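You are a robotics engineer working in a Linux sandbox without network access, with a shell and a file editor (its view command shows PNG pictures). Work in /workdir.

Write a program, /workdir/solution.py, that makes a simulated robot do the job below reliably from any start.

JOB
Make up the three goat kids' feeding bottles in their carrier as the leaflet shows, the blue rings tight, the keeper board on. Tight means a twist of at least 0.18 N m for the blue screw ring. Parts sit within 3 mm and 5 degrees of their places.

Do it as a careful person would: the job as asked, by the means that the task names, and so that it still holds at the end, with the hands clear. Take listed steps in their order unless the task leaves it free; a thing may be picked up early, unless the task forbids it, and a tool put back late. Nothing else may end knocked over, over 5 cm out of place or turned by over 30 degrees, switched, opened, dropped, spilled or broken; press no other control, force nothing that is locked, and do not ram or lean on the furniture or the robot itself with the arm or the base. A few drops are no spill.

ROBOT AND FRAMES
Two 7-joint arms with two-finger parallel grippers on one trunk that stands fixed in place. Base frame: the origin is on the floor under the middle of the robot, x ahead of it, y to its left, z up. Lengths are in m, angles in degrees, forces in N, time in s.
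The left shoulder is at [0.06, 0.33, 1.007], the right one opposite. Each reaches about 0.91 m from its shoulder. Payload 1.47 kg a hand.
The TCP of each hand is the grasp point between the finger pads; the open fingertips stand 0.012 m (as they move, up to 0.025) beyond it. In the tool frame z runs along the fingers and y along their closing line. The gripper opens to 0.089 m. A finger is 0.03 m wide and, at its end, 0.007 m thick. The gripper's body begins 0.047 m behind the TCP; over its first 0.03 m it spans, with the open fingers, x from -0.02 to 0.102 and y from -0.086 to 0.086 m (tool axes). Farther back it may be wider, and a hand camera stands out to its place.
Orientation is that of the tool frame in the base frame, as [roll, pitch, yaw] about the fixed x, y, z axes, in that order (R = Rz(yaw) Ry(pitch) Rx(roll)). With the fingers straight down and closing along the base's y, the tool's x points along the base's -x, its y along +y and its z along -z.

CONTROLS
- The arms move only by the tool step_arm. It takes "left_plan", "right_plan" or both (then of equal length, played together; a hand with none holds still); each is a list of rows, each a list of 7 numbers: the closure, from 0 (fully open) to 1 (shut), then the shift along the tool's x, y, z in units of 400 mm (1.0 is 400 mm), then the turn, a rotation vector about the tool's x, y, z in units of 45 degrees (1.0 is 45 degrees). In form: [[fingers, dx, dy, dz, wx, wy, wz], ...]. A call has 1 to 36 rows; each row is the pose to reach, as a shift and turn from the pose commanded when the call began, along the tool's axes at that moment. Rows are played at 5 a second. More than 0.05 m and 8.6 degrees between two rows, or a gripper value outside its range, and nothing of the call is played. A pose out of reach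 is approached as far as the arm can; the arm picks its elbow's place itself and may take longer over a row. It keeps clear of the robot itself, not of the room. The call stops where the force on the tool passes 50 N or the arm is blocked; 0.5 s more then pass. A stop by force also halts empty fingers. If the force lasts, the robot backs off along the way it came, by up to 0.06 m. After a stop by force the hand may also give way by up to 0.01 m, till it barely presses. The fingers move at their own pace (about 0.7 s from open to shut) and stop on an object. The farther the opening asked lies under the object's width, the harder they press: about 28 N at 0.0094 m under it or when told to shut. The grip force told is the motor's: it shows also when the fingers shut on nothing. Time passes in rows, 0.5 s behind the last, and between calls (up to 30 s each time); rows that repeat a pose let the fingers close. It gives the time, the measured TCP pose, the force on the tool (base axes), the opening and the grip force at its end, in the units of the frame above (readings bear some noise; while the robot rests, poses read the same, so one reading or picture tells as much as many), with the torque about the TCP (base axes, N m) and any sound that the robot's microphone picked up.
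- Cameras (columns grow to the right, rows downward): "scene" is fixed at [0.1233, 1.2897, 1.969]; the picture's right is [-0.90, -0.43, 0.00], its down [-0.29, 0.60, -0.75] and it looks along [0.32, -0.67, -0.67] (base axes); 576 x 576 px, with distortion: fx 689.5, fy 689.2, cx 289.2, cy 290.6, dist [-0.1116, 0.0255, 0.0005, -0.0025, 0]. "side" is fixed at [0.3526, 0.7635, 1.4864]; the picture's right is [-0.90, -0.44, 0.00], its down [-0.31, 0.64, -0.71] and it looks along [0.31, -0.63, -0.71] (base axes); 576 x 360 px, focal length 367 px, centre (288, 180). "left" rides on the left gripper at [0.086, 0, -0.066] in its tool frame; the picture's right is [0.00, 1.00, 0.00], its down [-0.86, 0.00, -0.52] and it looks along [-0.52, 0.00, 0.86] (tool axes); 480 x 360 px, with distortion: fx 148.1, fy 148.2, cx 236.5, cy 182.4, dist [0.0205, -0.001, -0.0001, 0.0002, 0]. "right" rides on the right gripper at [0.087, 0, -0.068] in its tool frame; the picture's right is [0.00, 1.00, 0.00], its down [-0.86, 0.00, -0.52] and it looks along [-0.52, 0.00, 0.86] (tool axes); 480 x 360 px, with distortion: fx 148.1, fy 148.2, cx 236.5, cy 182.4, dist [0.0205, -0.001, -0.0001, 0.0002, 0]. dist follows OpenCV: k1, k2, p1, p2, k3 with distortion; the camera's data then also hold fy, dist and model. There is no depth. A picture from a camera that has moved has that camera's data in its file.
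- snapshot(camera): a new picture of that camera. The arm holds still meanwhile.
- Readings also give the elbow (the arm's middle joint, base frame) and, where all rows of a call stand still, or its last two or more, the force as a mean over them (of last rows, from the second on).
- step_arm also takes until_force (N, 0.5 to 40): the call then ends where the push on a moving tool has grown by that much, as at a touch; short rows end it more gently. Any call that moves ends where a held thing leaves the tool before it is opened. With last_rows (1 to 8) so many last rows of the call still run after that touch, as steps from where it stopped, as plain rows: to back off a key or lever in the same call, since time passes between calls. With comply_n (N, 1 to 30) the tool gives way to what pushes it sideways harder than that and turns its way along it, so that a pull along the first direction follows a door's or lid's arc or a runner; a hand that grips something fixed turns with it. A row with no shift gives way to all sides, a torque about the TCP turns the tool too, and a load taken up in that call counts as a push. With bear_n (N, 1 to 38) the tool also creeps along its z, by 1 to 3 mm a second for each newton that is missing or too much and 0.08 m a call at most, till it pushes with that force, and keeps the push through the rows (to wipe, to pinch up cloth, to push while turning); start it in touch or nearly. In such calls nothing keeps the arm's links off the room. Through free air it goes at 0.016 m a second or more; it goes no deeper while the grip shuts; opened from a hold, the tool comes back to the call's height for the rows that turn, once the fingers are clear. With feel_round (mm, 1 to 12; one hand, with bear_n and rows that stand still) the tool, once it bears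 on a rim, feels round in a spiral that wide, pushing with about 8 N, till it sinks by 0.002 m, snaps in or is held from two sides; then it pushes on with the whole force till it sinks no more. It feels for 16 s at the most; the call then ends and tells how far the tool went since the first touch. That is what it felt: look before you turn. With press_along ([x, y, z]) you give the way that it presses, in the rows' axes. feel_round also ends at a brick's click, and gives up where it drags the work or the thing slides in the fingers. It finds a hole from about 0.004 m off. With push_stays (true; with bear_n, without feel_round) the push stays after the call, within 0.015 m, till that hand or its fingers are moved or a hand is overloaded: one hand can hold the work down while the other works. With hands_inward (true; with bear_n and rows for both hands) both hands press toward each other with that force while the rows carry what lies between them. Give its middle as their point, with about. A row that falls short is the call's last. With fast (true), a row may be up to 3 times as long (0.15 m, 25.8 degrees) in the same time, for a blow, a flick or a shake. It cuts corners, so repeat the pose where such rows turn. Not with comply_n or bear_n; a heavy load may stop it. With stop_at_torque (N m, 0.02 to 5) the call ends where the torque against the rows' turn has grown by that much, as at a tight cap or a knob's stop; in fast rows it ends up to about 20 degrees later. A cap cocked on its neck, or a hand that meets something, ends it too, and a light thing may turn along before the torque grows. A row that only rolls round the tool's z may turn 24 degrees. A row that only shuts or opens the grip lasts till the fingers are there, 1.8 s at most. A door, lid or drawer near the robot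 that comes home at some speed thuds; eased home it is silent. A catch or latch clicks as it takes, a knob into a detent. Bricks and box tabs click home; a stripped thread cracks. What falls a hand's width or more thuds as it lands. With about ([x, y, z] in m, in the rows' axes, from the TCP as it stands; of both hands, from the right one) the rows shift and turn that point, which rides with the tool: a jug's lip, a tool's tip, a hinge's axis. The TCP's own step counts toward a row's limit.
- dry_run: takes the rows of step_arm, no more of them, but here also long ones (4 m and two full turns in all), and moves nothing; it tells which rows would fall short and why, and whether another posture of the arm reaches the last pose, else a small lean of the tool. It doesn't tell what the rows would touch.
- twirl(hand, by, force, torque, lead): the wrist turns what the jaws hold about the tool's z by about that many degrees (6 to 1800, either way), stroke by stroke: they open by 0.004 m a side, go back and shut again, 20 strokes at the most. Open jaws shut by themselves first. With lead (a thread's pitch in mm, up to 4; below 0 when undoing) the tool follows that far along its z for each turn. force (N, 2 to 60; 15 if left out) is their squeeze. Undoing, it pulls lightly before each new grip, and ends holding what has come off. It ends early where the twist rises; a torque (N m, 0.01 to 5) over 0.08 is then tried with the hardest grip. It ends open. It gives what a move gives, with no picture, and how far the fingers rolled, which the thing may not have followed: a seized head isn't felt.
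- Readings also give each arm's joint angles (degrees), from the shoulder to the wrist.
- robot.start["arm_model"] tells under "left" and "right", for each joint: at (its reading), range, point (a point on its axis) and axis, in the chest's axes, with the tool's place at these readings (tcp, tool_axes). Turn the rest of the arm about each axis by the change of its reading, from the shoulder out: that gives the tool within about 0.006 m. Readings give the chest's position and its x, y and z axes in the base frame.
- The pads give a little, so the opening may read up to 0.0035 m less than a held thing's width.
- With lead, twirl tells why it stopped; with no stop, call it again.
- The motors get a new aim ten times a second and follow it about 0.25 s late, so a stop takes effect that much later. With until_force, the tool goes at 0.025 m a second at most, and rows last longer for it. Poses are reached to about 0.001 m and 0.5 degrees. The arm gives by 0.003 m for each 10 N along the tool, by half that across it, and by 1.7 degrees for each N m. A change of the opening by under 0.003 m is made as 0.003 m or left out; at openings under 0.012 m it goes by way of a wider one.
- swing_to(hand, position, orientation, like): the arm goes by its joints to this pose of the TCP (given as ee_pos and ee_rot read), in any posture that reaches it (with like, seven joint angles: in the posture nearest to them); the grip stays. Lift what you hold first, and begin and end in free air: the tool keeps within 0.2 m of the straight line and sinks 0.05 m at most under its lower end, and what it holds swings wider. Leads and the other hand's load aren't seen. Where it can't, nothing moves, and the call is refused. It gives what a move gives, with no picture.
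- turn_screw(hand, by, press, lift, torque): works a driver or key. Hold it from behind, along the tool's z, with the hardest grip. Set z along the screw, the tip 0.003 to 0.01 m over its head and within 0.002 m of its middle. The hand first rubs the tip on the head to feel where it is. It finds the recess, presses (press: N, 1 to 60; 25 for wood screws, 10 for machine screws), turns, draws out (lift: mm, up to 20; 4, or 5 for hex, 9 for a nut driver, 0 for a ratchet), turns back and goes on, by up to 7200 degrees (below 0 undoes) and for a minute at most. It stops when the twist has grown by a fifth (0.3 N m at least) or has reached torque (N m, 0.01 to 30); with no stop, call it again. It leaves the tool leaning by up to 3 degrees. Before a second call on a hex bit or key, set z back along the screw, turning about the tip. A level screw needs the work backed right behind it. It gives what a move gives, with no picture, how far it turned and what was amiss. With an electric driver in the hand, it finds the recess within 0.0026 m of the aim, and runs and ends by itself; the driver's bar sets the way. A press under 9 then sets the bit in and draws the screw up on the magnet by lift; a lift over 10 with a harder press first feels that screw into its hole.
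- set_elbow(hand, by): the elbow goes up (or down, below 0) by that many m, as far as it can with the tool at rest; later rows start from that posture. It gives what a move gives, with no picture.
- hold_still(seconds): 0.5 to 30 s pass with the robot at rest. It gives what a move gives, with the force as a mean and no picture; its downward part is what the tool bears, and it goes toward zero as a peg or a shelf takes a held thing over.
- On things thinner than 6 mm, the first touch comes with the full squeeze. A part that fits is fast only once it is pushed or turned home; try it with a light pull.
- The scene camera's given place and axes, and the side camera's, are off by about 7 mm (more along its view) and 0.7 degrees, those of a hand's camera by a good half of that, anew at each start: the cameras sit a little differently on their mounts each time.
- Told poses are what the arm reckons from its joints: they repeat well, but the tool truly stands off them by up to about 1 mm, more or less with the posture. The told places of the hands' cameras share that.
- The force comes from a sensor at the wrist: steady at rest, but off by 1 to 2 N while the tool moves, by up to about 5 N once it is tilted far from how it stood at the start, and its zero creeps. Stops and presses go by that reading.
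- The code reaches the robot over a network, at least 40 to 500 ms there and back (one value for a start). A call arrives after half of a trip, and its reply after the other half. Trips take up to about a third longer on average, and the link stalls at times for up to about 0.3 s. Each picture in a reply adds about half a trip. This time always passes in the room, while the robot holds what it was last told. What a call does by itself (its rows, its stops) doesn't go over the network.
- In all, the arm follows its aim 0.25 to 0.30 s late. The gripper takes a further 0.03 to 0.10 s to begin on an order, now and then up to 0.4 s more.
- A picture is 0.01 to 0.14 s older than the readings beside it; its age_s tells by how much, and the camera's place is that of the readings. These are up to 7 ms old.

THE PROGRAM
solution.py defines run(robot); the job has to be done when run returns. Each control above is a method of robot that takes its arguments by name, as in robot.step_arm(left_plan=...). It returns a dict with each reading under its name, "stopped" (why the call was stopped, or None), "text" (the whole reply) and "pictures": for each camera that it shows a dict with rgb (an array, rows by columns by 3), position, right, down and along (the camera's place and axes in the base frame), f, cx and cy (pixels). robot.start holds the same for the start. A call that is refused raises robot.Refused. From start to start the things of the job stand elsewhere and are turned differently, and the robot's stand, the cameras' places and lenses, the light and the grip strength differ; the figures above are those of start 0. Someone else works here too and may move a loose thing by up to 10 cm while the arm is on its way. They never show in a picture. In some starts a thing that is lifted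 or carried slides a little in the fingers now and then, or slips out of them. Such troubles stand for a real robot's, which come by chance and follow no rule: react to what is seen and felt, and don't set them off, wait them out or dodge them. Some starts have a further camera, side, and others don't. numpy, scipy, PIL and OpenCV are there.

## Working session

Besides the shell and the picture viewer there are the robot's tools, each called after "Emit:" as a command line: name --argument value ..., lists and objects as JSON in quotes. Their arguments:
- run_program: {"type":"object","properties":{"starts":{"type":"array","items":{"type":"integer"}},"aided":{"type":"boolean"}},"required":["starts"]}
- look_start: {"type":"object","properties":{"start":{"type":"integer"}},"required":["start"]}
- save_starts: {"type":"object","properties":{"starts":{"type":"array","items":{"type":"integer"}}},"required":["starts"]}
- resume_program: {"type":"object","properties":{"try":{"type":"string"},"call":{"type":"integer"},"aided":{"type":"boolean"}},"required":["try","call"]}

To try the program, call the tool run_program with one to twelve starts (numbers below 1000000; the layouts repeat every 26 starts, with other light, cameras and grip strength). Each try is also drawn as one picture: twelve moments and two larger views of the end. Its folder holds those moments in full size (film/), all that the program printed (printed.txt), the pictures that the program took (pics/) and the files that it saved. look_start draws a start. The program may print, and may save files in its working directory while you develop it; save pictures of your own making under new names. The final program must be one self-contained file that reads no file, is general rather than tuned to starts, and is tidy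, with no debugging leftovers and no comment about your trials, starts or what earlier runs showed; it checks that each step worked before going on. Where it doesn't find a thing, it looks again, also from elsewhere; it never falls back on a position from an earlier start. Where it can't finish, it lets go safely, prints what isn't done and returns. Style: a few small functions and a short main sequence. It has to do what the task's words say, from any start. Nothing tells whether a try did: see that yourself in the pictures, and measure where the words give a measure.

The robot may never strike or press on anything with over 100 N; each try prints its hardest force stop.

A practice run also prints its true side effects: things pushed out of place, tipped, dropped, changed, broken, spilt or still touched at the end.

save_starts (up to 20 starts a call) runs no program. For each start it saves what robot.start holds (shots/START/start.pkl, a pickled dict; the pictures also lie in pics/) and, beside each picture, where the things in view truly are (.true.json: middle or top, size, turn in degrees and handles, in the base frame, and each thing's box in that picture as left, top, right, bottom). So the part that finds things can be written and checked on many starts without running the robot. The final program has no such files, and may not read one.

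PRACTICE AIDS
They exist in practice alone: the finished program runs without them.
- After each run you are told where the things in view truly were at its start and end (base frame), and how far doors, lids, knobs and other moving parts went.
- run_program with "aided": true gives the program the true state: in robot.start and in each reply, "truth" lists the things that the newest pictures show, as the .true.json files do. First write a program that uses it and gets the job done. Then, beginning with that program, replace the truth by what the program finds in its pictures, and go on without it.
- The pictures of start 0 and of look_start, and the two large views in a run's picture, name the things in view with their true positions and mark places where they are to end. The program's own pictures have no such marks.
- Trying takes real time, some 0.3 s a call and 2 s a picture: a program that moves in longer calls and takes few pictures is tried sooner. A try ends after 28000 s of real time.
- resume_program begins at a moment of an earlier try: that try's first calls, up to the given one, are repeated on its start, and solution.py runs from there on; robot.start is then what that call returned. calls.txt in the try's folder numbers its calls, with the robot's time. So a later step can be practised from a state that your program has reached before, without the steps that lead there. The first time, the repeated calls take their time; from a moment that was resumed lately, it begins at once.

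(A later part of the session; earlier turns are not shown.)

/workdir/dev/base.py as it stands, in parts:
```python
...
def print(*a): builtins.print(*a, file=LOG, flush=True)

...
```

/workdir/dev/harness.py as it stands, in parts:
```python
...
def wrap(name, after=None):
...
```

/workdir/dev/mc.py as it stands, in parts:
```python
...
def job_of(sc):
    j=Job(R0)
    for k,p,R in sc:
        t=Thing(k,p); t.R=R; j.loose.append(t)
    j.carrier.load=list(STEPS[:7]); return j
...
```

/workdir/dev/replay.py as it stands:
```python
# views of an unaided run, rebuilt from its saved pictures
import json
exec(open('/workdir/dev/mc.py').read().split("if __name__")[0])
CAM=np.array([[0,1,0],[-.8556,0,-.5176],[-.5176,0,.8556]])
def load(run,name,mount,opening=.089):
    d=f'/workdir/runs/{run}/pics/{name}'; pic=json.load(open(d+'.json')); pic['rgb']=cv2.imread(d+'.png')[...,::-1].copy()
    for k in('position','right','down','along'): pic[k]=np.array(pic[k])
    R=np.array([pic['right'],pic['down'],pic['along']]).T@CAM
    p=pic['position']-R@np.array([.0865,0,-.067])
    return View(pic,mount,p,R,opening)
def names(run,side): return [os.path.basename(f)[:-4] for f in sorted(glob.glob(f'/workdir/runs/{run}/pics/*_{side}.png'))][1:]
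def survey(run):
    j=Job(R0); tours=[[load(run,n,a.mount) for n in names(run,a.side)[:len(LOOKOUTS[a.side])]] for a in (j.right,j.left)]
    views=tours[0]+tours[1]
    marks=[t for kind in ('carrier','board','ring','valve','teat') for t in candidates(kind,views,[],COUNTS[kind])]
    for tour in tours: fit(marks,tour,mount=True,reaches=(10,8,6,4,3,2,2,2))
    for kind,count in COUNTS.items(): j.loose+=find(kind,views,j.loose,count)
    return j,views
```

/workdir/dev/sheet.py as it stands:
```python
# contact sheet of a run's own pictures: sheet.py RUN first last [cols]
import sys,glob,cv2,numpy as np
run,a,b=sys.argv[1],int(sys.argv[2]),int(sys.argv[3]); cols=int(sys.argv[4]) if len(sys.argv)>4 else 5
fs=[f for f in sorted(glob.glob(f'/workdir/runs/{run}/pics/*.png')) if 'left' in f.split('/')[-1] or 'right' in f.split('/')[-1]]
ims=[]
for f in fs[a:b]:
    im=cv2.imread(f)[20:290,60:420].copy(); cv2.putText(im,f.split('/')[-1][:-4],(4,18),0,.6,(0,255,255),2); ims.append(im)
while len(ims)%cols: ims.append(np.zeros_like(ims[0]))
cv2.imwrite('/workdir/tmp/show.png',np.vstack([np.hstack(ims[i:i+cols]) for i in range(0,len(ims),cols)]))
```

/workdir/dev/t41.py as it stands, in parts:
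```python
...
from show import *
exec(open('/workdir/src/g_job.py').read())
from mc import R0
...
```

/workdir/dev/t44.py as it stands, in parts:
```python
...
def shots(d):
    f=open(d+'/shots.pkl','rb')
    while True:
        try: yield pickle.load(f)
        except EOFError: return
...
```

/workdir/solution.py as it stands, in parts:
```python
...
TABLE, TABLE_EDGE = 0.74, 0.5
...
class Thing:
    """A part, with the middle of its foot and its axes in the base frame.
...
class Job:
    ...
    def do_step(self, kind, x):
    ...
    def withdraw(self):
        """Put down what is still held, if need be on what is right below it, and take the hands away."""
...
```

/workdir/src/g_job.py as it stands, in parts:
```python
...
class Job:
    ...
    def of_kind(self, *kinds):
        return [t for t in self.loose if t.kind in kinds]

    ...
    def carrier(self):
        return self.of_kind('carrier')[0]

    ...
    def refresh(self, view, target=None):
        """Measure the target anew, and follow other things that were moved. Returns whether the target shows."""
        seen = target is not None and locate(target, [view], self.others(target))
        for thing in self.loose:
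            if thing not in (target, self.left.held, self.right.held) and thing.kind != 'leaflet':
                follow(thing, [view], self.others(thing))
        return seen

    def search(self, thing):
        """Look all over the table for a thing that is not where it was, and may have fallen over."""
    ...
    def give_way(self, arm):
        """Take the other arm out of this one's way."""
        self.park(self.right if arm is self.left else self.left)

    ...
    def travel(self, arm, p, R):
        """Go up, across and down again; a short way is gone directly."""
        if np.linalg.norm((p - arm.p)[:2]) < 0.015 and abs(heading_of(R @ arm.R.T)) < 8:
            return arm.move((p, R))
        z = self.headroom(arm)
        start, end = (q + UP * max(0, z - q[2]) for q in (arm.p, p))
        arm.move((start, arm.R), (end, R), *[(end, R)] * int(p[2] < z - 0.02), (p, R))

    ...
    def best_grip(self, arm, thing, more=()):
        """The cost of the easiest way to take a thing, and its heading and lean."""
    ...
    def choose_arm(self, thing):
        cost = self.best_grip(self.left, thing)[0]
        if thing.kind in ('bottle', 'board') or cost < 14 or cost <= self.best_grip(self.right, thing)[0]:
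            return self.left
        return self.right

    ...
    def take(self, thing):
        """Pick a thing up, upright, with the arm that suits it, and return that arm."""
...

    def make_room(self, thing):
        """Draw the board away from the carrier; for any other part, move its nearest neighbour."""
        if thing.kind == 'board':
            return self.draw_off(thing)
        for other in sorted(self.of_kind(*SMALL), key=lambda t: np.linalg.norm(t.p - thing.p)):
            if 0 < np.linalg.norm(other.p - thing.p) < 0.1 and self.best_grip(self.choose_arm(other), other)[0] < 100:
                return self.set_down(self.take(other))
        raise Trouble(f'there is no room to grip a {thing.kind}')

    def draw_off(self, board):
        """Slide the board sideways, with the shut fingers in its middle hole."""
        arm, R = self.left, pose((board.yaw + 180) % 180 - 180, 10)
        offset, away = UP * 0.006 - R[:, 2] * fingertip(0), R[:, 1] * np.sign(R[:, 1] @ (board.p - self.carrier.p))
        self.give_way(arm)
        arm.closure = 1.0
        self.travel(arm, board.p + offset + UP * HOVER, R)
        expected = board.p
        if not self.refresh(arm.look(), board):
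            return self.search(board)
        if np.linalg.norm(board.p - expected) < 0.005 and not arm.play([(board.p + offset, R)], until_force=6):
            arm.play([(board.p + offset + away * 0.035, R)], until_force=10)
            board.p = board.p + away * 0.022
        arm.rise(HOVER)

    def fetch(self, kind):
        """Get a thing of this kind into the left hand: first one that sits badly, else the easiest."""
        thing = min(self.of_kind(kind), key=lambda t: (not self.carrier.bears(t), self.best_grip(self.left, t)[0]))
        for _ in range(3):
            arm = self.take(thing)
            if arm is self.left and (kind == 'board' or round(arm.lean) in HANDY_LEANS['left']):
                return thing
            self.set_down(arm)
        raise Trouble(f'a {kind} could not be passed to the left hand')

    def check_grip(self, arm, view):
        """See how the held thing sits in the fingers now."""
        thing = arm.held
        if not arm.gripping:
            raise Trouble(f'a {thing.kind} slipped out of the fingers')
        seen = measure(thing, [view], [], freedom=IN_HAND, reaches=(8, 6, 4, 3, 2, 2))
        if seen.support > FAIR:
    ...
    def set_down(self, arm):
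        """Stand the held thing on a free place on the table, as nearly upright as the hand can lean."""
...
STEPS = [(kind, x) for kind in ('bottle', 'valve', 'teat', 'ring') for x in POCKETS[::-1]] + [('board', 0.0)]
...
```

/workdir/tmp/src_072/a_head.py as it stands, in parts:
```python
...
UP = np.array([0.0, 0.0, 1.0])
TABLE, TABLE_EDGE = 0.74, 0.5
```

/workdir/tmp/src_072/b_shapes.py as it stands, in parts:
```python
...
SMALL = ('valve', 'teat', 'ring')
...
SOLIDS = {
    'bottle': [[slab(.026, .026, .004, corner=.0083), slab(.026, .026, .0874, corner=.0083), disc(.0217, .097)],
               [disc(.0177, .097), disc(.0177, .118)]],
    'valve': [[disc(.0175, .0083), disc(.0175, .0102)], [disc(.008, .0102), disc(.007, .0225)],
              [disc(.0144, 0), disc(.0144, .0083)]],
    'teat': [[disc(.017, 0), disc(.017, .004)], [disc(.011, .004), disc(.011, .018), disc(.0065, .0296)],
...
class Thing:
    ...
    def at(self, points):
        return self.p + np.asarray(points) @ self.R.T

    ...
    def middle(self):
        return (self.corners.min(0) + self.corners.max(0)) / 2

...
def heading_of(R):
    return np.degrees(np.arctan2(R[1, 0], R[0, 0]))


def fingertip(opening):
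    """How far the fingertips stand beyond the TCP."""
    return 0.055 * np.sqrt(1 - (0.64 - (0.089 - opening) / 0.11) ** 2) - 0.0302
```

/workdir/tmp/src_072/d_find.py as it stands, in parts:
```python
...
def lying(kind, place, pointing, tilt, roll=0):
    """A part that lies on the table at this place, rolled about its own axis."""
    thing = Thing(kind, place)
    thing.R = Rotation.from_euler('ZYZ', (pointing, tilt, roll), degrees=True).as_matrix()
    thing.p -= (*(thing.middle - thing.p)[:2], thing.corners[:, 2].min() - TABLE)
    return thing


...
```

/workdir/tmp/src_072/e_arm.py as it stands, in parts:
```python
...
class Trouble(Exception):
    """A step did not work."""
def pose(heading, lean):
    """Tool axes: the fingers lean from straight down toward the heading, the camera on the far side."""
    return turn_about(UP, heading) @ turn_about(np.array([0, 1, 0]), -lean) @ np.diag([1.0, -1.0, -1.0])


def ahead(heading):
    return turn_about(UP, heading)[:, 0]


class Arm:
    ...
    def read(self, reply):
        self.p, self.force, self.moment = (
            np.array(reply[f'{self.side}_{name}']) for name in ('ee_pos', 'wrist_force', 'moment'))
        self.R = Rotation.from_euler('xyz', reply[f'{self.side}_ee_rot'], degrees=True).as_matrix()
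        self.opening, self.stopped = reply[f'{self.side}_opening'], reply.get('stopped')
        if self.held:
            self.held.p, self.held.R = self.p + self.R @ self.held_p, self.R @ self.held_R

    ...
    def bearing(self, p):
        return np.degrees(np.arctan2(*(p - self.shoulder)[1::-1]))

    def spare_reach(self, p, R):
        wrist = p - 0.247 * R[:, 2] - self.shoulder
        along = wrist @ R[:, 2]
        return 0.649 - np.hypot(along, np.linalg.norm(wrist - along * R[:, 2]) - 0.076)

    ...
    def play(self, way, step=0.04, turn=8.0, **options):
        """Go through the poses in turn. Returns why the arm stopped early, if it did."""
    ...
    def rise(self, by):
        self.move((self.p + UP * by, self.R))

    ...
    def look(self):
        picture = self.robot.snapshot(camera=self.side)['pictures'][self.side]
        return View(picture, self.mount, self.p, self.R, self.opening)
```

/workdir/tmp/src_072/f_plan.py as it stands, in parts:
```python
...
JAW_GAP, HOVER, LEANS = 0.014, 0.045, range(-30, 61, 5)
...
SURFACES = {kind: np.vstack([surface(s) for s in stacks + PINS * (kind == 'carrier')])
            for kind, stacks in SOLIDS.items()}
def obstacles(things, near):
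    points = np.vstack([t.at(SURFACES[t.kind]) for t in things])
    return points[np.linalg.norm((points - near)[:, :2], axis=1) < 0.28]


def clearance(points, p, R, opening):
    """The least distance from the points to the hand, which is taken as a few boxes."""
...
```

```bash
cd /workdir; for d in runs/073_*; do echo $d $(ls $d/pics/*.png | wc -l) $(cat $d/printed.txt); done; ls runs/073_start341/pics/*.png | wc -l; python dev/sheet.py 073_start341 17 37 5
```

```text
runs/073_start336 72
runs/073_start337 72
runs/073_start338 72
runs/073_start339 75
runs/073_start340 68
runs/073_start341 41 Stopped: there is no room to grip a bottle. Not fitted: bottle, valve, valve, valve, teat, teat, teat, ring, ring, ring, board
runs/073_start342 70
runs/073_start343 82
runs/073_start344 68
runs/073_start345 68
runs/073_start346 69
runs/073_start347 68
41
```

View /workdir/tmp/show.png

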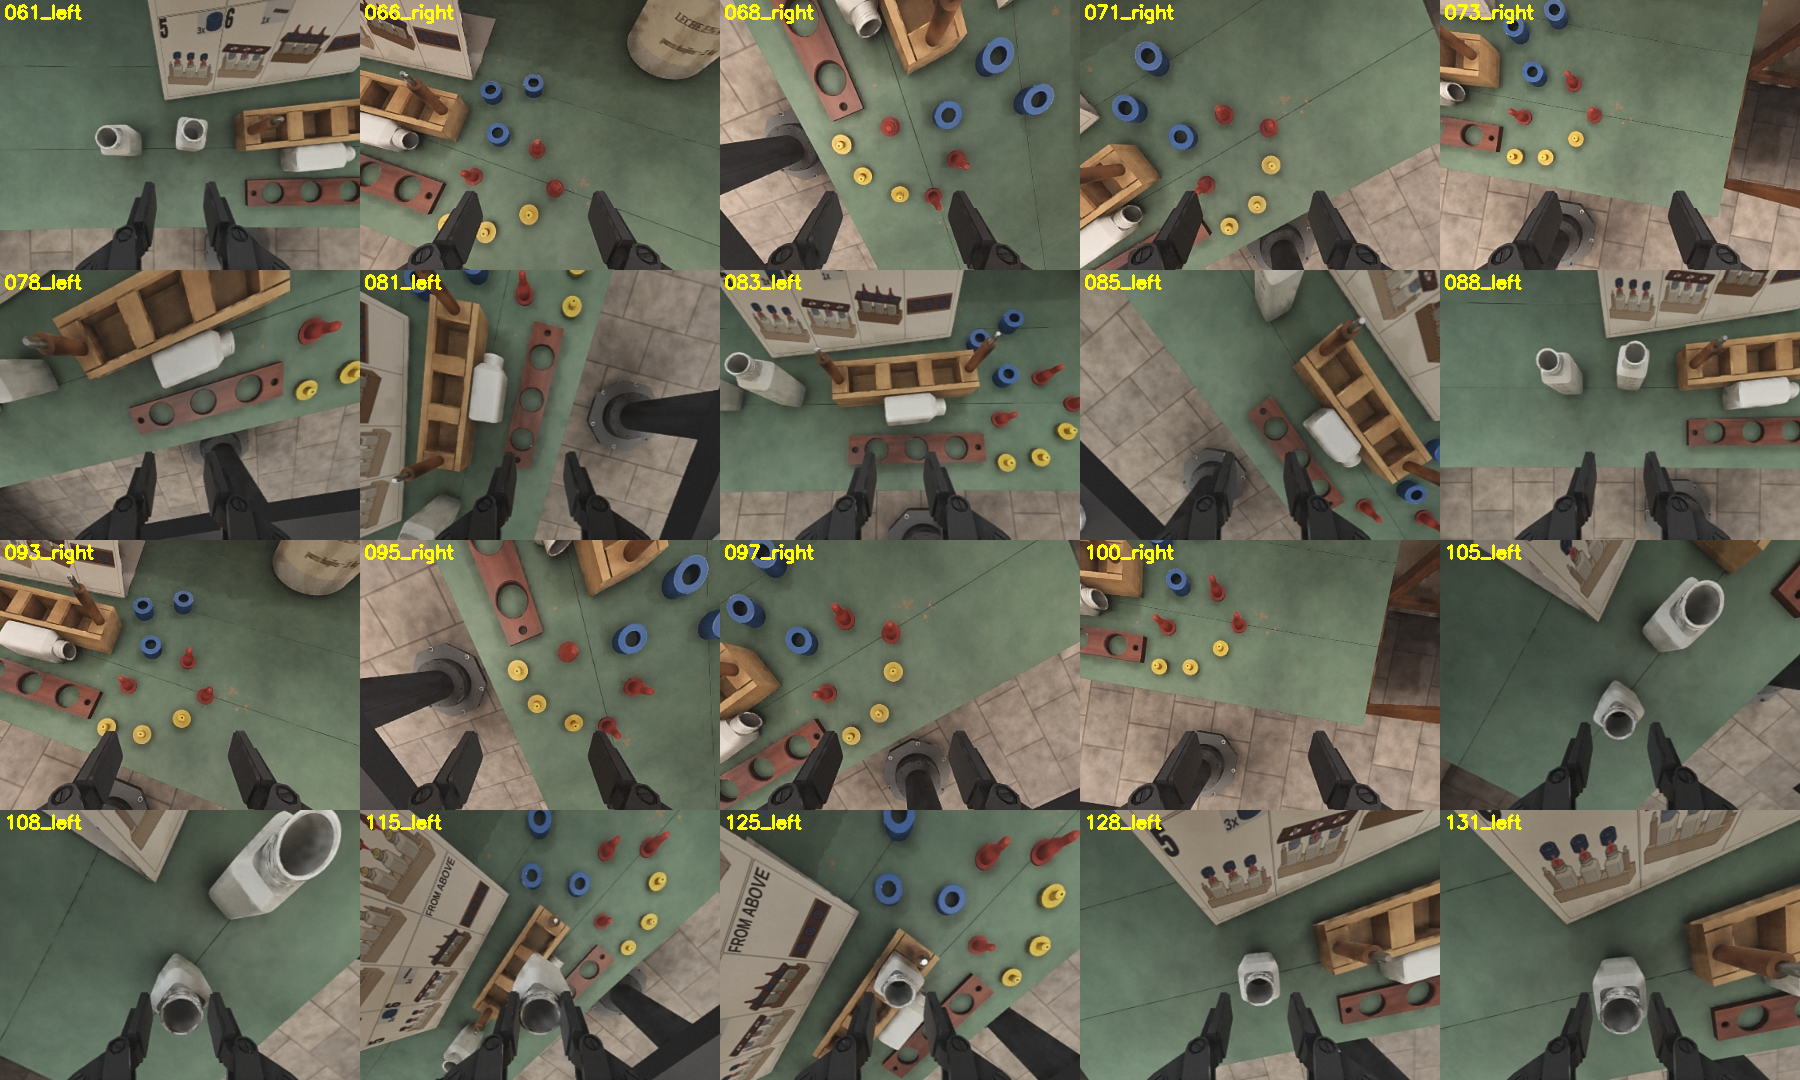

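```bash
cd /workdir && python - <<'EOF'
def sub(f,a,b):
    s=open(f).read(); assert s.count(a)==1,(f,a,s.count(a)); open(f,'w').write(s.replace(a,b))
g='src/g_job.py'
s=open(g).read()
i,j=s.index("    def make_room"),s.index("    def fetch")
new='''    def make_room(self, thing):
        """Draw the board away from the carrier. For any other part, move a neighbour or push the part clear."""
        if thing.kind == 'board':
            R = pose((thing.yaw + 180) % 180 - 180, 10)
            away = R[:, 1] * np.sign(R[:, 1] @ (thing.p - self.carrier.p))
            return self.slide(thing, thing.p + UP * 0.006, R, away * 0.035)
        for other in sorted(self.of_kind(*SMALL), key=lambda t: np.linalg.norm(t.p - thing.p)):
            if 0 < np.linalg.norm(other.p - thing.p) < 0.1 and self.best_grip(self.choose_arm(other), other)[0] < 100:
                return self.set_down(self.take(other))
        for shift in sorted(self.ways_out(thing), key=np.linalg.norm):
            push = best_push(self.left, thing, shift, obstacles(self.others(thing), thing.p + shift / 2))
            if push:
                return self.slide(thing, *push)
        raise Trouble(f'there is no room to grip a {thing.kind}')

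    def ways_out(self, thing):
        """The straight, free ways over the table that take a part to where it can be gripped."""
        start, others = thing.p, cKDTree(np.vstack([t.at(SURFACES[t.kind]) for t in self.others(thing)]))
        core, shifts = (3 * thing.at(SURFACES[thing.kind]) + thing.middle) / 4, []
        for heading in self.carrier.yaw + np.arange(0, 360, 10):
            for shift in np.outer(np.arange(0.02, 0.3, 0.02), ahead(heading)):
                if others.query(core + shift)[0].min() < 0.004 or (core + shift)[:, 0].min() < TABLE_EDGE + 0.04:
                    break
                thing.p = start + shift
                if self.best_grip(self.left, thing)[0] < 40:
                    shifts.append(shift)
                    break
        thing.p = start
        return shifts

    def slide(self, thing, tip, R, shift):
        """Slide a thing over the table with the shut fingers, whose tips start at this place."""
        arm, p, expected = self.left, tip - R[:, 2] * fingertip(0), thing.p
        self.give_way(arm)
        arm.closure = 1.0
        self.travel(arm, p + UP * HOVER, R)
        seen = self.refresh(arm.look(), thing)
        if seen and np.linalg.norm(thing.p - expected) < 0.005 and not arm.play([(p, R)], until_force=6):
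            arm.play([(p + shift, R)], until_force=10)
        arm.rise(HOVER)
        self.search(thing)

'''
open(g,'w').write(s[:i]+new+s[j:])
open('src/f_plan.py','a').write('''

def best_push(arm, thing, shift, points):
    """The fingertips' start, the tool's axes and the stroke for pushing a thing by this much; None without room."""
    along = shift / np.linalg.norm(shift)
    tip = thing.middle + along * (((thing.corners - thing.middle) @ along).min() - 0.02)
    stroke, ways = shift + along * 0.013, []
    for heading, lean in product(arm.bearing(tip) + np.arange(-60, 61, 10), range(10, 51, 10)):
        R = pose(heading, lean)
        path = tip - R[:, 2] * fingertip(0) + np.linspace(0, stroke, 12)
        if all(arm.spare_reach(p + UP * HOVER, R) > 0.01 for p in path):
            room = min(clearance(points, p, R, 0) for p in [*path, path[0] + UP * HOVER])
            ways.append((min(room, clearance(thing.at(SURFACES[thing.kind]), path[0], R, 0)), heading, lean))
    room, *way = max(ways, default=(0,))
    return (tip, pose(*way), stroke) if room > 0.002 else None
''')
EOF
cat > dev/mc2.py <<'EOF'
# lying bottles near the carrier: grip, push or neither?
exec(open('/workdir/dev/mc.py').read().split("if __name__")[0])
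import time
def fresh():
    out=[]
    for d in sorted(glob.glob('/workdir/runs/033_*')+glob.glob('/workdir/runs/056_*')):
        f=open(d+'/shots.pkl','rb')
        while True:
            s=pickle.load(f)
            if 'try_to_take' in s['tag']: out.append([(k,p,R) for k,p,R,h in s['things'] if k!='bottle']); break
    return out
S=fresh(); rnd=np.random.default_rng(int(sys.argv[2])); C=collections.Counter(); n=int(sys.argv[1])
while n:
    j=job_of(S[rnd.integers(len(S))]); j.carrier.load=list(STEPS[:2])
    loc=np.array([rnd.uniform(-.3,.12),rnd.uniform(-.2,.0),0]); t=lying('bottle',j.carrier.at(loc),rnd.uniform(0,360),90)
    mine=t.at(SURFACES['bottle']); ok=t.middle[0]>.52
    for o in j.loose:
        q=(mine-o.p)@o.R; h=np.vstack([x for s in SOLIDS[o.kind] for x in s])
        if o.kind in SMALL: ok&=np.hypot(*q[:,:2].T).min()>.022
        else: ok&=not np.any((abs(q[:,0])<h[:,0].max())&(abs(q[:,1])<h[:,1].max()))
    if not ok: continue
    n-=1; j.loose.append(t); z='alley' if loc[0]>-.15 else 'end'
    if j.best_grip(j.left,t)[0]<100: C[z,'grip']+=1; continue
    t0=time.process_time(); ws=sorted(j.ways_out(t),key=np.linalg.norm); res='no way' if not ws else 'no push'
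    for w in ws:
        push=best_push(j.left,t,w,obstacles(j.others(t),t.p+w/2))
        if push: res='push'; break
    C[z,res]+=1
    if len(sys.argv)>3: print(z,res,loc.round(3),round(t.pointing),round(j.carrier.yaw),len(ws),(w.round(2),round(heading_of(push[1])),round(np.degrees(np.arcsin(push[1][2,0])))) if res=='push' else '','%.0fs'%(time.process_time()-t0))
print(sorted(C.items()))
EOF
time OMP_NUM_THREADS=1 timeout 550 python dev/mc2.py 120 0 v
```

```text
alley push [ 0.047 -0.094  0.   ] -67 -83 16 (array([-0.  , -0.02,  0.  ]), -34, 40) 2s
alley push [ 0.05 -0.07  0.  ] 89 -85 1 (array([-0.02,  0.22,  0.  ]), 33, 40) 3s
alley push [-0.138 -0.078  0.   ] -121 -107 21 (array([-0.02, -0.01,  0.  ]), -57, 30) 7s
end push [-0.178 -0.037  0.   ] 32 -103 20 (array([0.02, 0.01, 0.  ]), 27, 50) 2s
end push [-0.176 -0.003  0.   ] 17 -90 14 (array([0.03, 0.02, 0.  ]), -51, 50) 7s
end push [-0.211 -0.017  0.   ] 42 -107 21 (array([-0.02,  0.01,  0.  ]), -18, 20) 1s
[(('alley', 'grip'), 5), (('alley', 'push'), 3), (('end', 'grip'), 109), (('end', 'push'), 3)]
real	0m26.521s
user	0m25.333s
sys	0m1.124s
```

```bash
cd /workdir && grep -c DRAWN runs/0{26,28,33,56}_*/log.txt | grep -v ':0'; python - <<'EOF'
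s=open('dev/mc2.py').read()
s=s.replace("loc=np.array([rnd.uniform(-.3,.12),rnd.uniform(-.2,.0),0]); t=lying('bottle',j.carrier.at(loc),rnd.uniform(0,360),90)",
"loc=np.array([rnd.uniform(-.16,.12),-.0655-rnd.exponential(.008),0]); t=lying('bottle',j.carrier.at(loc),j.carrier.yaw+rnd.normal(0,8)+180*rnd.integers(2),90)")
open('dev/mc3.py','w').write(s)
EOF
time OMP_NUM_THREADS=1 timeout 550 python dev/mc3.py 60 0 v
```

```text
runs/026_start37/log.txt:1
runs/026_start46/log.txt:1
runs/033_start115/log.txt:1
runs/033_start117/log.txt:1
runs/056_start120/log.txt:1
runs/056_start123/log.txt:1
runs/056_start124/log.txt:1
alley push [ 0.002 -0.068  0.   ] -90 -88 4 (array([-0.  ,  0.06,  0.  ]), 35, 50) 3s
alley push [ 0.06  -0.079  0.   ] 91 -81 17 (array([-0.01, -0.06,  0.  ]), 3, 50) 14s
alley push [ 0.07  -0.083  0.   ] 72 -97 1 (array([0.03, 0.24, 0.  ]), 33, 40) 2s
alley push [-0.016 -0.074  0.   ] 97 -77 5 (array([-0.  ,  0.04,  0.  ]), 39, 50) 2s
alley push [-0.005 -0.082  0.   ] 91 -80 2 (array([-0.01, -0.08,  0.  ]), -1, 50) 2s
alley push [-0.044 -0.088  0.   ] -81 -81 9 (array([0.02, 0.01, 0.  ]), -78, 10) 2s
alley push [ 0.082 -0.075  0.   ] -97 -97 11 (array([-0.02, -0.06,  0.  ]), -36, 50) 5s
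alley push [ 0.028 -0.079  0.   ] -78 -83 8 (array([-0.02,  0.2 ,  0.  ]), 35, 50) 5s
alley push [-0.049 -0.074  0.   ] -105 -99 6 (array([0.01, 0.02, 0.  ]), -49, 20) 2s
alley push [-0.14 -0.08  0.  ] -103 -103 23 (array([-0.  ,  0.02,  0.  ]), 10, 50) 2s
alley push [-0.114 -0.068  0.   ] -101 -97 21 (array([ 0.  , -0.02,  0.  ]), -38, 50) 2s
alley push [-0.031 -0.072  0.   ] 100 -77 6 (array([0.  , 0.02, 0.  ]), 19, 50) 2s
alley push [ 0.002 -0.07   0.   ] -97 -107 10 (array([0.05, 0.15, 0.  ]), 40, 50) 7s
alley push [-0.069 -0.082  0.   ] -86 -77 4 (array([-0.01,  0.12,  0.  ]), 42, 50) 1s
alley push [ 0.091 -0.068  0.   ] 86 -97 3 (array([0.01, 0.12, 0.  ]), 2, 50) 2s
alley push [-0.001 -0.073  0.   ] 108 -77 11 (array([-0.  ,  0.06,  0.  ]), 37, 50) 8s
alley push [-0.002 -0.07   0.   ] 84 -97 15 (array([0.01, 0.04, 0.  ]), 38, 50) 4s
alley push [ 0.035 -0.072  0.   ] -82 -88 3 (array([-0.02, -0.12,  0.  ]), -14, 50) 4s
alley push [-0.017 -0.066  0.   ] -100 -97 8 (array([0.  , 0.04, 0.  ]), 41, 50) 3s
alley push [-0.05 -0.08  0.  ] 106 -77 10 (array([ 0.02, -0.01,  0.  ]), 10, 10) 2s
alley push [ 0.005 -0.069  0.   ] -85 -85 3 (array([-0.01,  0.06,  0.  ]), 36, 50) 3s
end push [-0.155 -0.079  0.   ] -99 -107 24 (array([0.01, 0.02, 0.  ]), 44, 50) 2s
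alley push [ 0.05  -0.071  0.   ] -90 -85 1 (array([ 0.01, -0.1 ,  0.  ]), -54, 40) 1s
alley push [-0.136 -0.077  0.   ] 93 -83 12 (array([0.01, 0.02, 0.  ]), -23, 30) 1s
alley push [ 0.103 -0.066  0.   ] -87 -88 12 (array([-0.01, -0.06,  0.  ]), -20, 50) 16s
alley push [-0.01  -0.072  0.   ] 72 -107 9 (array([0.01, 0.02, 0.  ]), 31, 50) 3s
alley push [ 0.015 -0.073  0.   ] -69 -80 2 (array([-0.  , -0.14,  0.  ]), -13, 50) 3s
alley push [-0.106 -0.067  0.   ] 100 -83 11 (array([ 0.  , -0.02,  0.  ]), -60, 50) 2s
alley push [ 0.011 -0.072  0.   ] 74 -107 7 (array([0.01, 0.04, 0.  ]), 39, 50) 2s
alley no push [ 0.085 -0.071  0.   ] -82 -83 13  9s
alley push [ 0.006 -0.071  0.   ] 86 -97 8 (array([-0.01,  0.12,  0.  ]), 29, 50) 5s
alley push [ 0.045 -0.074  0.   ] -78 -77 6 (array([ 0.01, -0.1 ,  0.  ]), -13, 50) 5s
alley push [-0.001 -0.076  0.   ] 98 -83 15 (array([0.01, 0.04, 0.  ]), 36, 50) 8s
alley push [-0.114 -0.076  0.   ] 87 -94 6 (array([ 0.01, -0.02,  0.  ]), 61, 10) 1s
alley push [ 0.024 -0.095  0.   ] 88 -97 19 (array([-0.  ,  0.02,  0.  ]), 36, 50) 5s
alley push [ 0.026 -0.076  0.   ] -84 -81 14 (array([-0. , -0.1,  0. ]), -24, 50) 14s
alley push [-0.028 -0.072  0.   ] -90 -97 20 (array([0.01, 0.02, 0.  ]), 30, 50) 2s
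alley push [-0.048 -0.076  0.   ] -90 -85 3 (array([0.01, 0.02, 0.  ]), -51, 20) 3s
alley push [-0.032 -0.089  0.   ] 81 -97 15 (array([ 0.02, -0.  ,  0.  ]), -10, 20) 3s
alley push [ 0.081 -0.076  0.   ] 96 -85 2 (array([-0.02,  0.24,  0.  ]), 20, 30) 4s
alley push [-0.03  -0.079  0.   ] 92 -85 5 (array([0.01, 0.02, 0.  ]), -73, 10) 3s
alley push [-0.125 -0.081  0.   ] 76 -103 21 (array([-0.  ,  0.02,  0.  ]), 19, 50) 3s
alley push [ 0.077 -0.071  0.   ] 103 -81 16 (array([-0.05,  0.13,  0.  ]), 31, 30) 19s
alley push [ 0.096 -0.075  0.   ] -73 -77 6 (array([-0.06,  0.27,  0.  ]), 22, 50) 6s
alley push [-0.093 -0.069  0.   ] 99 -81 6 (array([ 0.01, -0.02,  0.  ]), 6, 30) 3s
alley push [ 0.02  -0.068  0.   ] 96 -84 3 (array([-0.01,  0.06,  0.  ]), 34, 40) 2s
alley push [-0.026 -0.073  0.   ] 89 -88 5 (array([0.01, 0.02, 0.  ]), 36, 50) 3s
alley push [ 0.055 -0.068  0.   ] 90 -83 14 (array([-0.02,  0.14,  0.  ]), 13, 50) 11s
alley push [-0.101 -0.072  0.   ] -104 -97 19 (array([0.02, 0.08, 0.  ]), 49, 50) 7s
alley push [ 0.073 -0.078  0.   ] 107 -83 17 (array([-0.01, -0.04,  0.  ]), -36, 50) 8s
alley push [-0.011 -0.076  0.   ] 88 -97 8 (array([0.01, 0.04, 0.  ]), 40, 50) 2s
alley push [ 0.031 -0.076  0.   ] 79 -97 8 (array([-0.01,  0.14,  0.  ]), 25, 50) 6s
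alley push [-0.136 -0.073  0.   ] 96 -81 9 (array([0.01, 0.02, 0.  ]), -65, 10) 2s
alley push [ 0.056 -0.074  0.   ] 91 -85 2 (array([-0.02,  0.22,  0.  ]), 32, 40) 4s
alley push [-0.066 -0.071  0.   ] 101 -81 9 (array([ 0.01, -0.02,  0.  ]), 23, 30) 3s
alley push [ 0.02  -0.077  0.   ] 91 -88 5 (array([0.01, 0.06, 0.  ]), 33, 50) 5s
[(('alley', 'grip'), 4), (('alley', 'no push'), 1), (('alley', 'push'), 54), (('end', 'push'), 1)]
real	4m13.942s
user	3m52.011s
sys	0m21.889s
```

```bash
cd /workdir && cp tmp/src_072/f_plan.py src/f_plan.py && python - <<'EOF'
g='src/g_job.py'
s=open(g).read()
i,j=s.index("    def make_room"),s.index("    def fetch")
new='''    def make_room(self, thing):
        """Slide the board or a lying bottle away from the carrier; for any other part, move its nearest neighbour."""
        if thing.kind == 'board':
            return self.draw_off(thing)
        if thing.kind == 'bottle' and thing.fallen and self.push_out(thing):
            return self.search(thing)
        for other in sorted(self.of_kind(*SMALL), key=lambda t: np.linalg.norm(t.p - thing.p)):
            if 0 < np.linalg.norm(other.p - thing.p) < 0.1 and self.best_grip(self.choose_arm(other), other)[0] < 100:
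                return self.set_down(self.take(other))
        raise Trouble(f'there is no room to grip a {thing.kind}')

    def slide(self, thing, tip, R, stroke):
        """Slide a thing over the table with the shut fingers. Returns False if it was not where it was expected."""
        arm, p, expected = self.left, tip - R[:, 2] * fingertip(0), thing.p
        self.give_way(arm)
        arm.closure = 1.0
        self.travel(arm, p + UP * HOVER, R)
        ready = (self.refresh(arm.look(), thing) and np.linalg.norm(thing.p - expected) < 0.005
                 and not arm.play([(p, R)], until_force=6))
        if ready:
            arm.play([(p + stroke, R)], until_force=10)
        arm.rise(HOVER)
        return ready

    def draw_off(self, board):
        """Draw the board sideways by its middle hole."""
        R = pose((board.yaw + 180) % 180 - 180, 10)
        away = R[:, 1] * np.sign(R[:, 1] @ (board.p - self.carrier.p))
        if self.slide(board, board.p + UP * 0.006, R, away * 0.035):
            board.p = board.p + away * 0.022
        else:
            self.search(board)

    def push_out(self, bottle):
        """Push a lying bottle along the carrier and out past its left end. Returns whether there is a way."""
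        length = 0.24 + (bottle.middle - self.carrier.p) @ self.carrier.R[:, 0]
        points = obstacles(self.others(bottle), bottle.p)
        along = freest_way(bottle, self.carrier.yaw + np.arange(160, 201, 4), length, points)
        tip = bottle.middle + along * (((bottle.corners - bottle.middle) @ along).min() - 0.02)
        room, R = pushing_pose(self.left, bottle, tip, along * length, points)
        if length < 0.03 or room < 0.002:
            return False
        self.slide(bottle, tip, R, along * length)
        return True

'''
open(g,'w').write(s[:i]+new+s[j:])
open('src/f_plan.py','a').write('''

def freest_way(thing, headings, length, points):
    """The direction in which a sliding thing's core keeps farthest from the points."""
    tree, core = cKDTree(points), (thing.corners + thing.middle) / 2
    return max(map(ahead, headings),
               key=lambda along: tree.query(core + np.linspace(0, along * length, 20)[1:, None])[0].min())


def pushing_pose(arm, thing, tip, stroke, points):
    """The tool's axes that leave the most room for a stroke of the shut fingertips, after that room."""
    ways = [(0.0, None)]
    for heading, lean in product(arm.bearing(tip) + np.arange(-60, 61, 10), range(10, 51, 10)):
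        R = pose(heading, lean)
        path = tip - R[:, 2] * fingertip(0) + np.linspace(0, stroke, 15)
        if all(arm.spare_reach(p + UP * HOVER, R) > 0.01 for p in path):
            rooms = [clearance(points, p, R, 0) for p in (*path, path[0] + UP * HOVER)]
            ways.append((min(*rooms, clearance(thing.at(SURFACES[thing.kind]), path[0], R, 0)), R))
    return max(ways, key=lambda way: way[0])
''')
s=open('dev/mc3.py').read()
s=s[:s.index("    t0=time.process_time()")]+'''    rec=[]; j.slide=lambda *a: rec.append(a)
    if not j.push_out(t): res='no push'; x=''
    else:
        _,tip,R,st=rec[0]; u=st/np.linalg.norm(st); pts=obstacles(j.others(t),t.p); room=pushing_pose(j.left,t,tip,st,pts)[0]
        t.p=t.p+st-u*.013; c=j.best_grip(j.left,t)[0]; res='ok' if c<100 else 'no grip after'
        x=(round(np.degrees(np.arctan2(u[1],u[0]))-j.carrier.yaw-180),round(heading_of(R)),round(np.degrees(np.arcsin(R[2,0]))),round(room*1000),round(c),t.middle.round(2))
    C[z,res]+=1
    if len(sys.argv)>3 and (res!='ok' or n<12): print(z,res,loc.round(3),round(t.pointing),round(j.carrier.yaw),x)
print(sorted(C.items()))
'''
open('dev/mc3.py','w').write(s)
EOF
time OMP_NUM_THREADS=1 timeout 550 python dev/mc3.py 100 0 v
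```

```text
alley no push [-0.114 -0.068  0.   ] -101 -97 
alley no push [ 0.002 -0.07   0.   ] -97 -107 
alley no push [ 0.091 -0.068  0.   ] 86 -97 
alley no push [-0.002 -0.07   0.   ] 84 -97 
alley no push [-0.017 -0.066  0.   ] -100 -97 
alley no push [-0.01  -0.072  0.   ] 72 -107 
alley no push [-0.106 -0.067  0.   ] 100 -83 
alley no push [ 0.011 -0.072  0.   ] 74 -107 
alley no push [ 0.085 -0.071  0.   ] -82 -83 
alley no push [ 0.006 -0.071  0.   ] 86 -97 
alley no push [-0.028 -0.072  0.   ] -90 -97 
alley no push [-0.101 -0.072  0.   ] -104 -97 
alley no push [ 0.031 -0.076  0.   ] 79 -97 
alley no push [-0.126 -0.076  0.   ] 92 -97 
alley no push [-0.138 -0.068  0.   ] 93 -83 
alley no push [-0.146 -0.073  0.   ] -109 -103 
alley no push [-0.129 -0.068  0.   ] -108 -107 
alley no push [ 0.101 -0.071  0.   ] -90 -97 
alley no push [-0.13  -0.075  0.   ] -117 -107 
alley no push [ 0.064 -0.073  0.   ] -94 -97 
alley no push [ 0.013 -0.068  0.   ] -97 -103 
alley no push [-0.144 -0.067  0.   ] -96 -103 
alley ok [-0.069 -0.084  0.   ] 73 -103 (20, 24, 50, 6, 11, array([0.63, 0.39, 0.77]))
alley no push [-0.13  -0.068  0.   ] 83 -97 
alley ok [ 0.023 -0.075  0.   ] 106 -68 (0, 34, 30, 6, 13, array([0.58, 0.32, 0.77]))
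alley ok [-0.093 -0.077  0.   ] -80 -85 (-4, 43, 50, 10, 15, array([0.64, 0.37, 0.77]))
end ok [-0.159 -0.077  0.   ] -117 -103 (20, 12, 50, 2, 13, array([0.67, 0.39, 0.77]))
alley no push [-0.029 -0.072  0.   ] -98 -107 
alley no push [-0.145 -0.068  0.   ] -102 -97 
alley ok [-0.049 -0.068  0.   ] 102 -77 (8, 42, 50, 7, 14, array([0.58, 0.37, 0.77]))
alley no push [-0.144 -0.077  0.   ] 85 -97 
alley no push [-0.035 -0.067  0.   ] -97 -97 
alley ok [ 0.064 -0.071  0.   ] -108 -107 (16, 5, 50, 2, 12, array([0.66, 0.42, 0.77]))
alley ok [ 0.093 -0.069  0.   ] 111 -68 (-4, 30, 40, 4, 13, array([0.6 , 0.33, 0.77]))
[(('alley', 'grip'), 5), (('alley', 'no push'), 27), (('alley', 'ok'), 63), (('end', 'grip'), 3), (('end', 'ok'), 2)]
real	2m57.648s
user	2m24.496s
sys	0m33.105s
```

```bash
cd /workdir && python - <<'EOF'
s=open('dev/mc3.py').read()
s=s.replace("    if not j.push_out(t): res='no push'; x=''","""    dbg=[]; _pp=pushing_pose
    def pushing_pose(*a): dbg.append(a); return _pp(*a)
    got=j.push_out(t); pushing_pose=_pp
    if not got:
        res='no push'; arm,_,tip,st,pts=dbg[0]; u=st/np.linalg.norm(st); room,R=_pp(*dbg[0]); x=[round(np.degrees(np.arctan2(u[1],u[0]))-j.carrier.yaw-180),round(room*1000,1)]
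        for dz,dx in ((.008,0),(0,.006),(.008,.006),(.004,.01)): x.append(round(1000*_pp(arm,t,tip+UP*dz-j.carrier.R[:,1]*dx,st,pts)[0],1))
""")
open('dev/mc4.py','w').write(s)
EOF
time OMP_NUM_THREADS=1 timeout 550 python dev/mc4.py 60 0 v | grep -v " ok "
```

```text
alley no push [-0.114 -0.068  0.   ] -101 -97 [20, 0.0, 0.0, np.float64(0.1), 0.0, np.float64(2.5)]
alley no push [ 0.002 -0.07   0.   ] -97 -107 [20, 0.0, 0.0, np.float64(1.4), np.float64(0.4), np.float64(3.7)]
alley no push [ 0.091 -0.068  0.   ] 86 -97 [12, 0.0, np.float64(0.2), np.float64(0.9), np.float64(3.0), np.float64(3.7)]
alley no push [-0.002 -0.07   0.   ] 84 -97 [20, 0.0, 0.0, np.float64(1.1), 0.0, np.float64(2.9)]
alley no push [-0.017 -0.066  0.   ] -100 -97 [20, 0.0, 0.0, 0.0, 0.0, np.float64(0.8)]
alley no push [-0.01  -0.072  0.   ] 72 -107 [20, 0.0, 0.0, np.float64(2.7), np.float64(1.7), np.float64(5.4)]
alley no push [-0.106 -0.067  0.   ] 100 -83 [16, 0.0, 0.0, np.float64(2.8), np.float64(1.8), np.float64(5.1)]
alley no push [ 0.011 -0.072  0.   ] 74 -107 [20, 0.0, 0.0, np.float64(2.6), np.float64(1.3), np.float64(4.8)]
alley no push [ 0.085 -0.071  0.   ] -82 -83 [0, 0.0, np.float64(1.3), 0.0, np.float64(0.4), 0.0]
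alley no push [ 0.006 -0.071  0.   ] 86 -97 [16, np.float64(1.2), np.float64(0.8), np.float64(5.4), np.float64(4.9), np.float64(8.6)]
alley no push [-0.028 -0.072  0.   ] -90 -97 [20, 0.0, 0.0, np.float64(2.9), np.float64(2.4), np.float64(5.7)]
alley no push [-0.101 -0.072  0.   ] -104 -97 [20, 0.0, 0.0, np.float64(2.5), np.float64(2.1), np.float64(5.2)]
alley no push [ 0.031 -0.076  0.   ] 79 -97 [20, np.float64(1.5), np.float64(0.1), np.float64(5.2), np.float64(4.8), np.float64(8.4)]
[(('alley', 'grip'), 4), (('alley', 'no push'), 13), (('alley', 'ok'), 42), (('end', 'ok'), 1)]
real	2m42.377s
user	2m18.893s
sys	0m23.439s
```

```bash
cd /workdir && python - <<'EOF'
def sub(f,a,b):
    s=open(f).read(); assert s.count(a)==1,(f,a,s.count(a)); open(f,'w').write(s.replace(a,b))
g='src/g_job.py'; s=open(g).read()
i,j=s.index("    def push_out"),s.index("    def fetch")
open(g,'w').write(s[:i]+'''    def push_out(self, bottle):
        """Push a lying bottle along the carrier's front and out past its left end. Returns False without room."""
        along, across = -self.carrier.R[:, 0], -self.carrier.R[:, 1]
        length = 0.23 - (bottle.middle - self.carrier.p) @ along
        tip = bottle.middle + along * (((bottle.corners - bottle.middle) @ along).min() - 0.022) + across * 0.01
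        room, R = pushing_pose(self.left, bottle, tip, along * length, obstacles(self.others(bottle), bottle.p))
        if length < 0.03 or room < 0.002:
            return False
        self.slide(bottle, tip, R, along * length)
        return True

'''+s[j:])
f='src/f_plan.py'; s=open(f).read()
open(f,'w').write(s[:s.index("def freest_way")]+s[s.index("def pushing_pose"):])
sub(f,"range(10, 51, 10)):","range(10, 61, 10)):")
EOF
time OMP_NUM_THREADS=1 timeout 550 python dev/mc4.py 70 0 v
```

```text
alley no push [ 0.085 -0.071  0.   ] -82 -83 [0, 0.0, 0.0, 0.0, 0.0, 0.0]
alley ok [-0.066 -0.071  0.   ] 101 -81 (0, 40, 40, 11, 13, array([0.63, 0.34, 0.77]))
alley ok [ 0.02  -0.077  0.   ] 91 -88 (0, 33, 30, 8, 14, array([0.64, 0.35, 0.77]))
alley ok [-0.001 -0.073  0.   ] -88 -83 (0, 27, 60, 12, 15, array([0.64, 0.37, 0.77]))
alley ok [-0.13  -0.071  0.   ] -92 -94 (0, 47, 40, 10, 20, array([0.64, 0.37, 0.77]))
alley ok [ 0.015 -0.066  0.   ] 93 -85 (0, 35, 50, 13, 14, array([0.65, 0.36, 0.77]))
alley ok [-0.126 -0.076  0.   ] 92 -97 (0, 48, 60, 13, 13, array([0.7 , 0.38, 0.77]))
alley ok [ 0.031 -0.084  0.   ] 104 -77 (0, 25, 40, 10, 13, array([0.59, 0.37, 0.77]))
alley ok [ 0.023 -0.077  0.   ] -74 -80 (0, 12, 30, 8, 15, array([0.59, 0.34, 0.77]))
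alley ok [ 0.095 -0.074  0.   ] -76 -81 (0, -32, 30, 4, 18, array([0.63, 0.34, 0.77]))
alley ok [-0.138 -0.068  0.   ] 93 -83 (0, 48, 50, 16, 14, array([0.64, 0.37, 0.77]))
[(('alley', 'grip'), 4), (('alley', 'no push'), 1), (('alley', 'ok'), 62), (('end', 'grip'), 2), (('end', 'ok'), 1)]
real	2m53.368s
user	2m22.660s
sys	0m30.655s
```

```bash
cd /workdir && python - <<'EOF'
f='src/f_plan.py'; s=open(f).read()
open(f,'w').write(s[:s.index("def pushing_pose")]+'''def pushing_pose(arm, thing, tip, stroke, points):
    """The room for a stroke of the shut fingertips, and the plainest tool axes that leave that much."""
    ways = [(0.0, None)]
    for lean, twist in product(range(10, 61, 10), sorted(range(-60, 61, 10), key=abs)):
        R = pose(arm.bearing(tip) + twist, lean)
        path = tip - R[:, 2] * fingertip(0) + np.linspace(0, stroke, 15)
        if all(arm.spare_reach(p + UP * HOVER, R) > 0.01 for p in path):
            rooms = [clearance(points, p, R, 0) for p in (*path, path[0] + UP * HOVER)]
            ways.append((min(0.007, *rooms, clearance(thing.at(SURFACES[thing.kind]), path[0], R, 0)), R))
    return max(ways, key=lambda way: way[0])
''')
EOF
cat > dev/t46.py <<'EOF'
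exec(open('/workdir/dev/replay.py').read())
j,views=survey('073_start341')
out=open('/workdir/dev/res341.py','w')
print('''
# ======== dev: go on from the end of 073_start341 ========
def _run(robot):
    job = Job(robot); G['job'] = job''',file=out)
print('    job.left.mount[:] =',j.left.mount.round(5).tolist(),'; job.right.mount[:] =',j.right.mount.round(5).tolist(),file=out)
print('    job.loose = [Thing(*a) for a in',[(t.kind,t.p.round(4).tolist(),round(float(t.yaw),1)) for t in j.loose if t.kind!='bottle'],']',file=out)
print('''    job.carrier.load = list(STEPS[:2]); b = Thing('bottle', (.666, .126, TABLE), -90); job.loose.append(b)
    job.search(b)
    job.do_step(*STEPS[2]); job.withdraw()
wrap('slide', lambda s, r, t, tip, R, st: log('  SLID', r, tip.round(3), st.round(3), 'h%.0f l%.0f' % (s.left.heading, s.left.lean), s.left.p.round(3), q(s.left)))''',file=out)
EOF
python dev/t46.py; tail -5 runs/073_start341/calls.txt; dev/mk h; cat dev/res341.py >> solution.py
```

```text
119 255.5 s step_arm
120 256.8 s step_arm
121 257.0 s snapshot
122 267.9 s step_arm
123 269.4 s swing_to
1296 solution.py
```

Emit:
resume_program --try "073_start341" --call 123 --aided true

```text
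start 341: the program ran to its end; ended at 642 s after 176 calls; force stops 0; side effects: none; picture: runs/074_start341/film.png
truly, at the start (base frame, m): wooden bottle carrier middle [0.729, 0.147, 0.807], turned -85.0 degrees; square feeding bottle middle [0.617, 0.328, 0.799], turned -79.0 degrees; yellow flow valve middle [0.556, -0.063, 0.751], turned -68.0 degrees; red rubber teat middle [0.649, -0.064, 0.764], turned -100.0 degrees; square feeding bottle middle [0.697, 0.531, 0.799], turned -89.0 degrees; yellow flow valve middle [0.567, -0.132, 0.751], turned -82.0 degrees; red rubber teat middle [0.745, -0.164, 0.764], turned -108.0 degrees; square feeding bottle middle [0.708, 0.397, 0.799], turned -98.0 degrees; yellow flow valve middle [0.621, -0.193, 0.751], turned -117.0 degrees; red rubber teat middle [0.683, -0.224, 0.764], turned -77.0 degrees; dark keeper board middle [0.586, 0.122, 0.746], turned -89.0 degrees; blue screw ring middle [0.745, -0.079, 0.751], turned 28.0 degrees; blue screw ring middle [0.832, -0.025, 0.751], turned 34.0 degrees; blue screw ring middle [0.88, -0.106, 0.751], turned 23.0 degrees
truly, at the end (base frame, m): wooden bottle carrier middle [0.729, 0.147, 0.807], turned -85.0 degrees; square feeding bottle middle [0.722, 0.232, 0.814], turned 5.0 degrees; yellow flow valve middle [0.556, -0.063, 0.751], turned -68.0 degrees; red rubber teat middle [0.649, -0.064, 0.764], turned -100.0 degrees; square feeding bottle middle [0.737, 0.064, 0.814], turned -85.0 degrees; yellow flow valve middle [0.567, -0.132, 0.751], turned -82.0 degrees; red rubber teat middle [0.745, -0.164, 0.764], turned -108.0 degrees; square feeding bottle middle [0.73, 0.148, 0.814], turned -85.0 degrees; yellow flow valve middle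 [0.621, -0.193, 0.751], turned -117.0 degrees; red rubber teat middle [0.683, -0.224, 0.764], turned -77.0 degrees; dark keeper board middle [0.586, 0.122, 0.746], turned -89.0 degrees; blue screw ring middle [0.745, -0.079, 0.751], turned 28.0 degrees; blue screw ring middle [0.832, -0.025, 0.751], turned 34.0 degrees; blue screw ring middle [0.88, -0.106, 0.751], turned 23.0 degrees
```

```bash
cd /workdir && cut -c1-170 runs/074_start341/log.txt
```

```text
 349.6   SEARCHED bottle e[-0.7 1.0 -0.6] tilt90/88 y-38.9 s-1.00/-1
 390.6   SLID True [0.661 0.045 0.765] [-0.021  0.245 -0.   ] h-5 l30 [0.626 0.291 0.832] q[-41,26,39,125,-68,10,51]
 429.2   SEARCHED bottle e[0.4 1.8 -0.4] tilt90/90 y-31.1 s-1.00/-1
 429.2   ROOM for bottle
 456.2 take #30 left True bottle [0.671 0.421 0.784] h79 l15 open 0.0521 q[-32,44,43,96,-52,60,112]
 461.6    SLIP? #31 bottle e[4.3 1.7 -0.5] tilt45/40 y0.7 s-1.00/-1 open 0.0521
 469.6   lower bottle short 13.5 lat [0.9 0.2] f [-0.2  0.   0. ] stop True q[-49,57,59,83,-38,95,25] call 86 
 510.8   SEARCHED bottle e[2.2 1.2 -0.5] tilt90/90 y-19.9 s-1.00/-1
 510.8 set_down left [0.5  0.42 1.  ]
 534.6 take #42 left True bottle [0.564 0.41  0.786] h-3 l60 open 0.0521 q[-29,7,10,156,153,44,-172]
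 553.3   lower bottle short -0.7 lat [-0.1 -1.1] f [ 0.2  0.1 -0.1] stop True q[-18,55,24,61,-14,97,14] call 127 
 593.0   SEARCHED bottle e[0.2 -0.5 -0.0] tilt0/0 y-0.1 s-1.00/-1
 593.0 set_down left [0.5  0.42 1.  ]
 616.8 take #55 left True bottle [0.6  0.36 0.76] h-37 l15 open 0.0353 q[-38,14,33,120,5,37,-47]
 619.5  aim #56 held bottle e[0.8 -0.4 2.5] tilt0/0 y0.2 s-1.00/-1 | target carrier e[0.6 1.1 0.5] tilt0/0 y-0.2 s-1.00/-1 | MISS [-0.3 1.4]
 635.4   lower bottle short 2.8 lat [0.8 -0.7] f [-0.5  0.1  1. ] stop True q[-19,38,32,88,-14,45,-28] call 171 
 637.8   sits bottle True ([0.722, 0.232, 0.814], 0)
 637.8 DONE #57 bottle call 174
 642.1 END cpu 55
```

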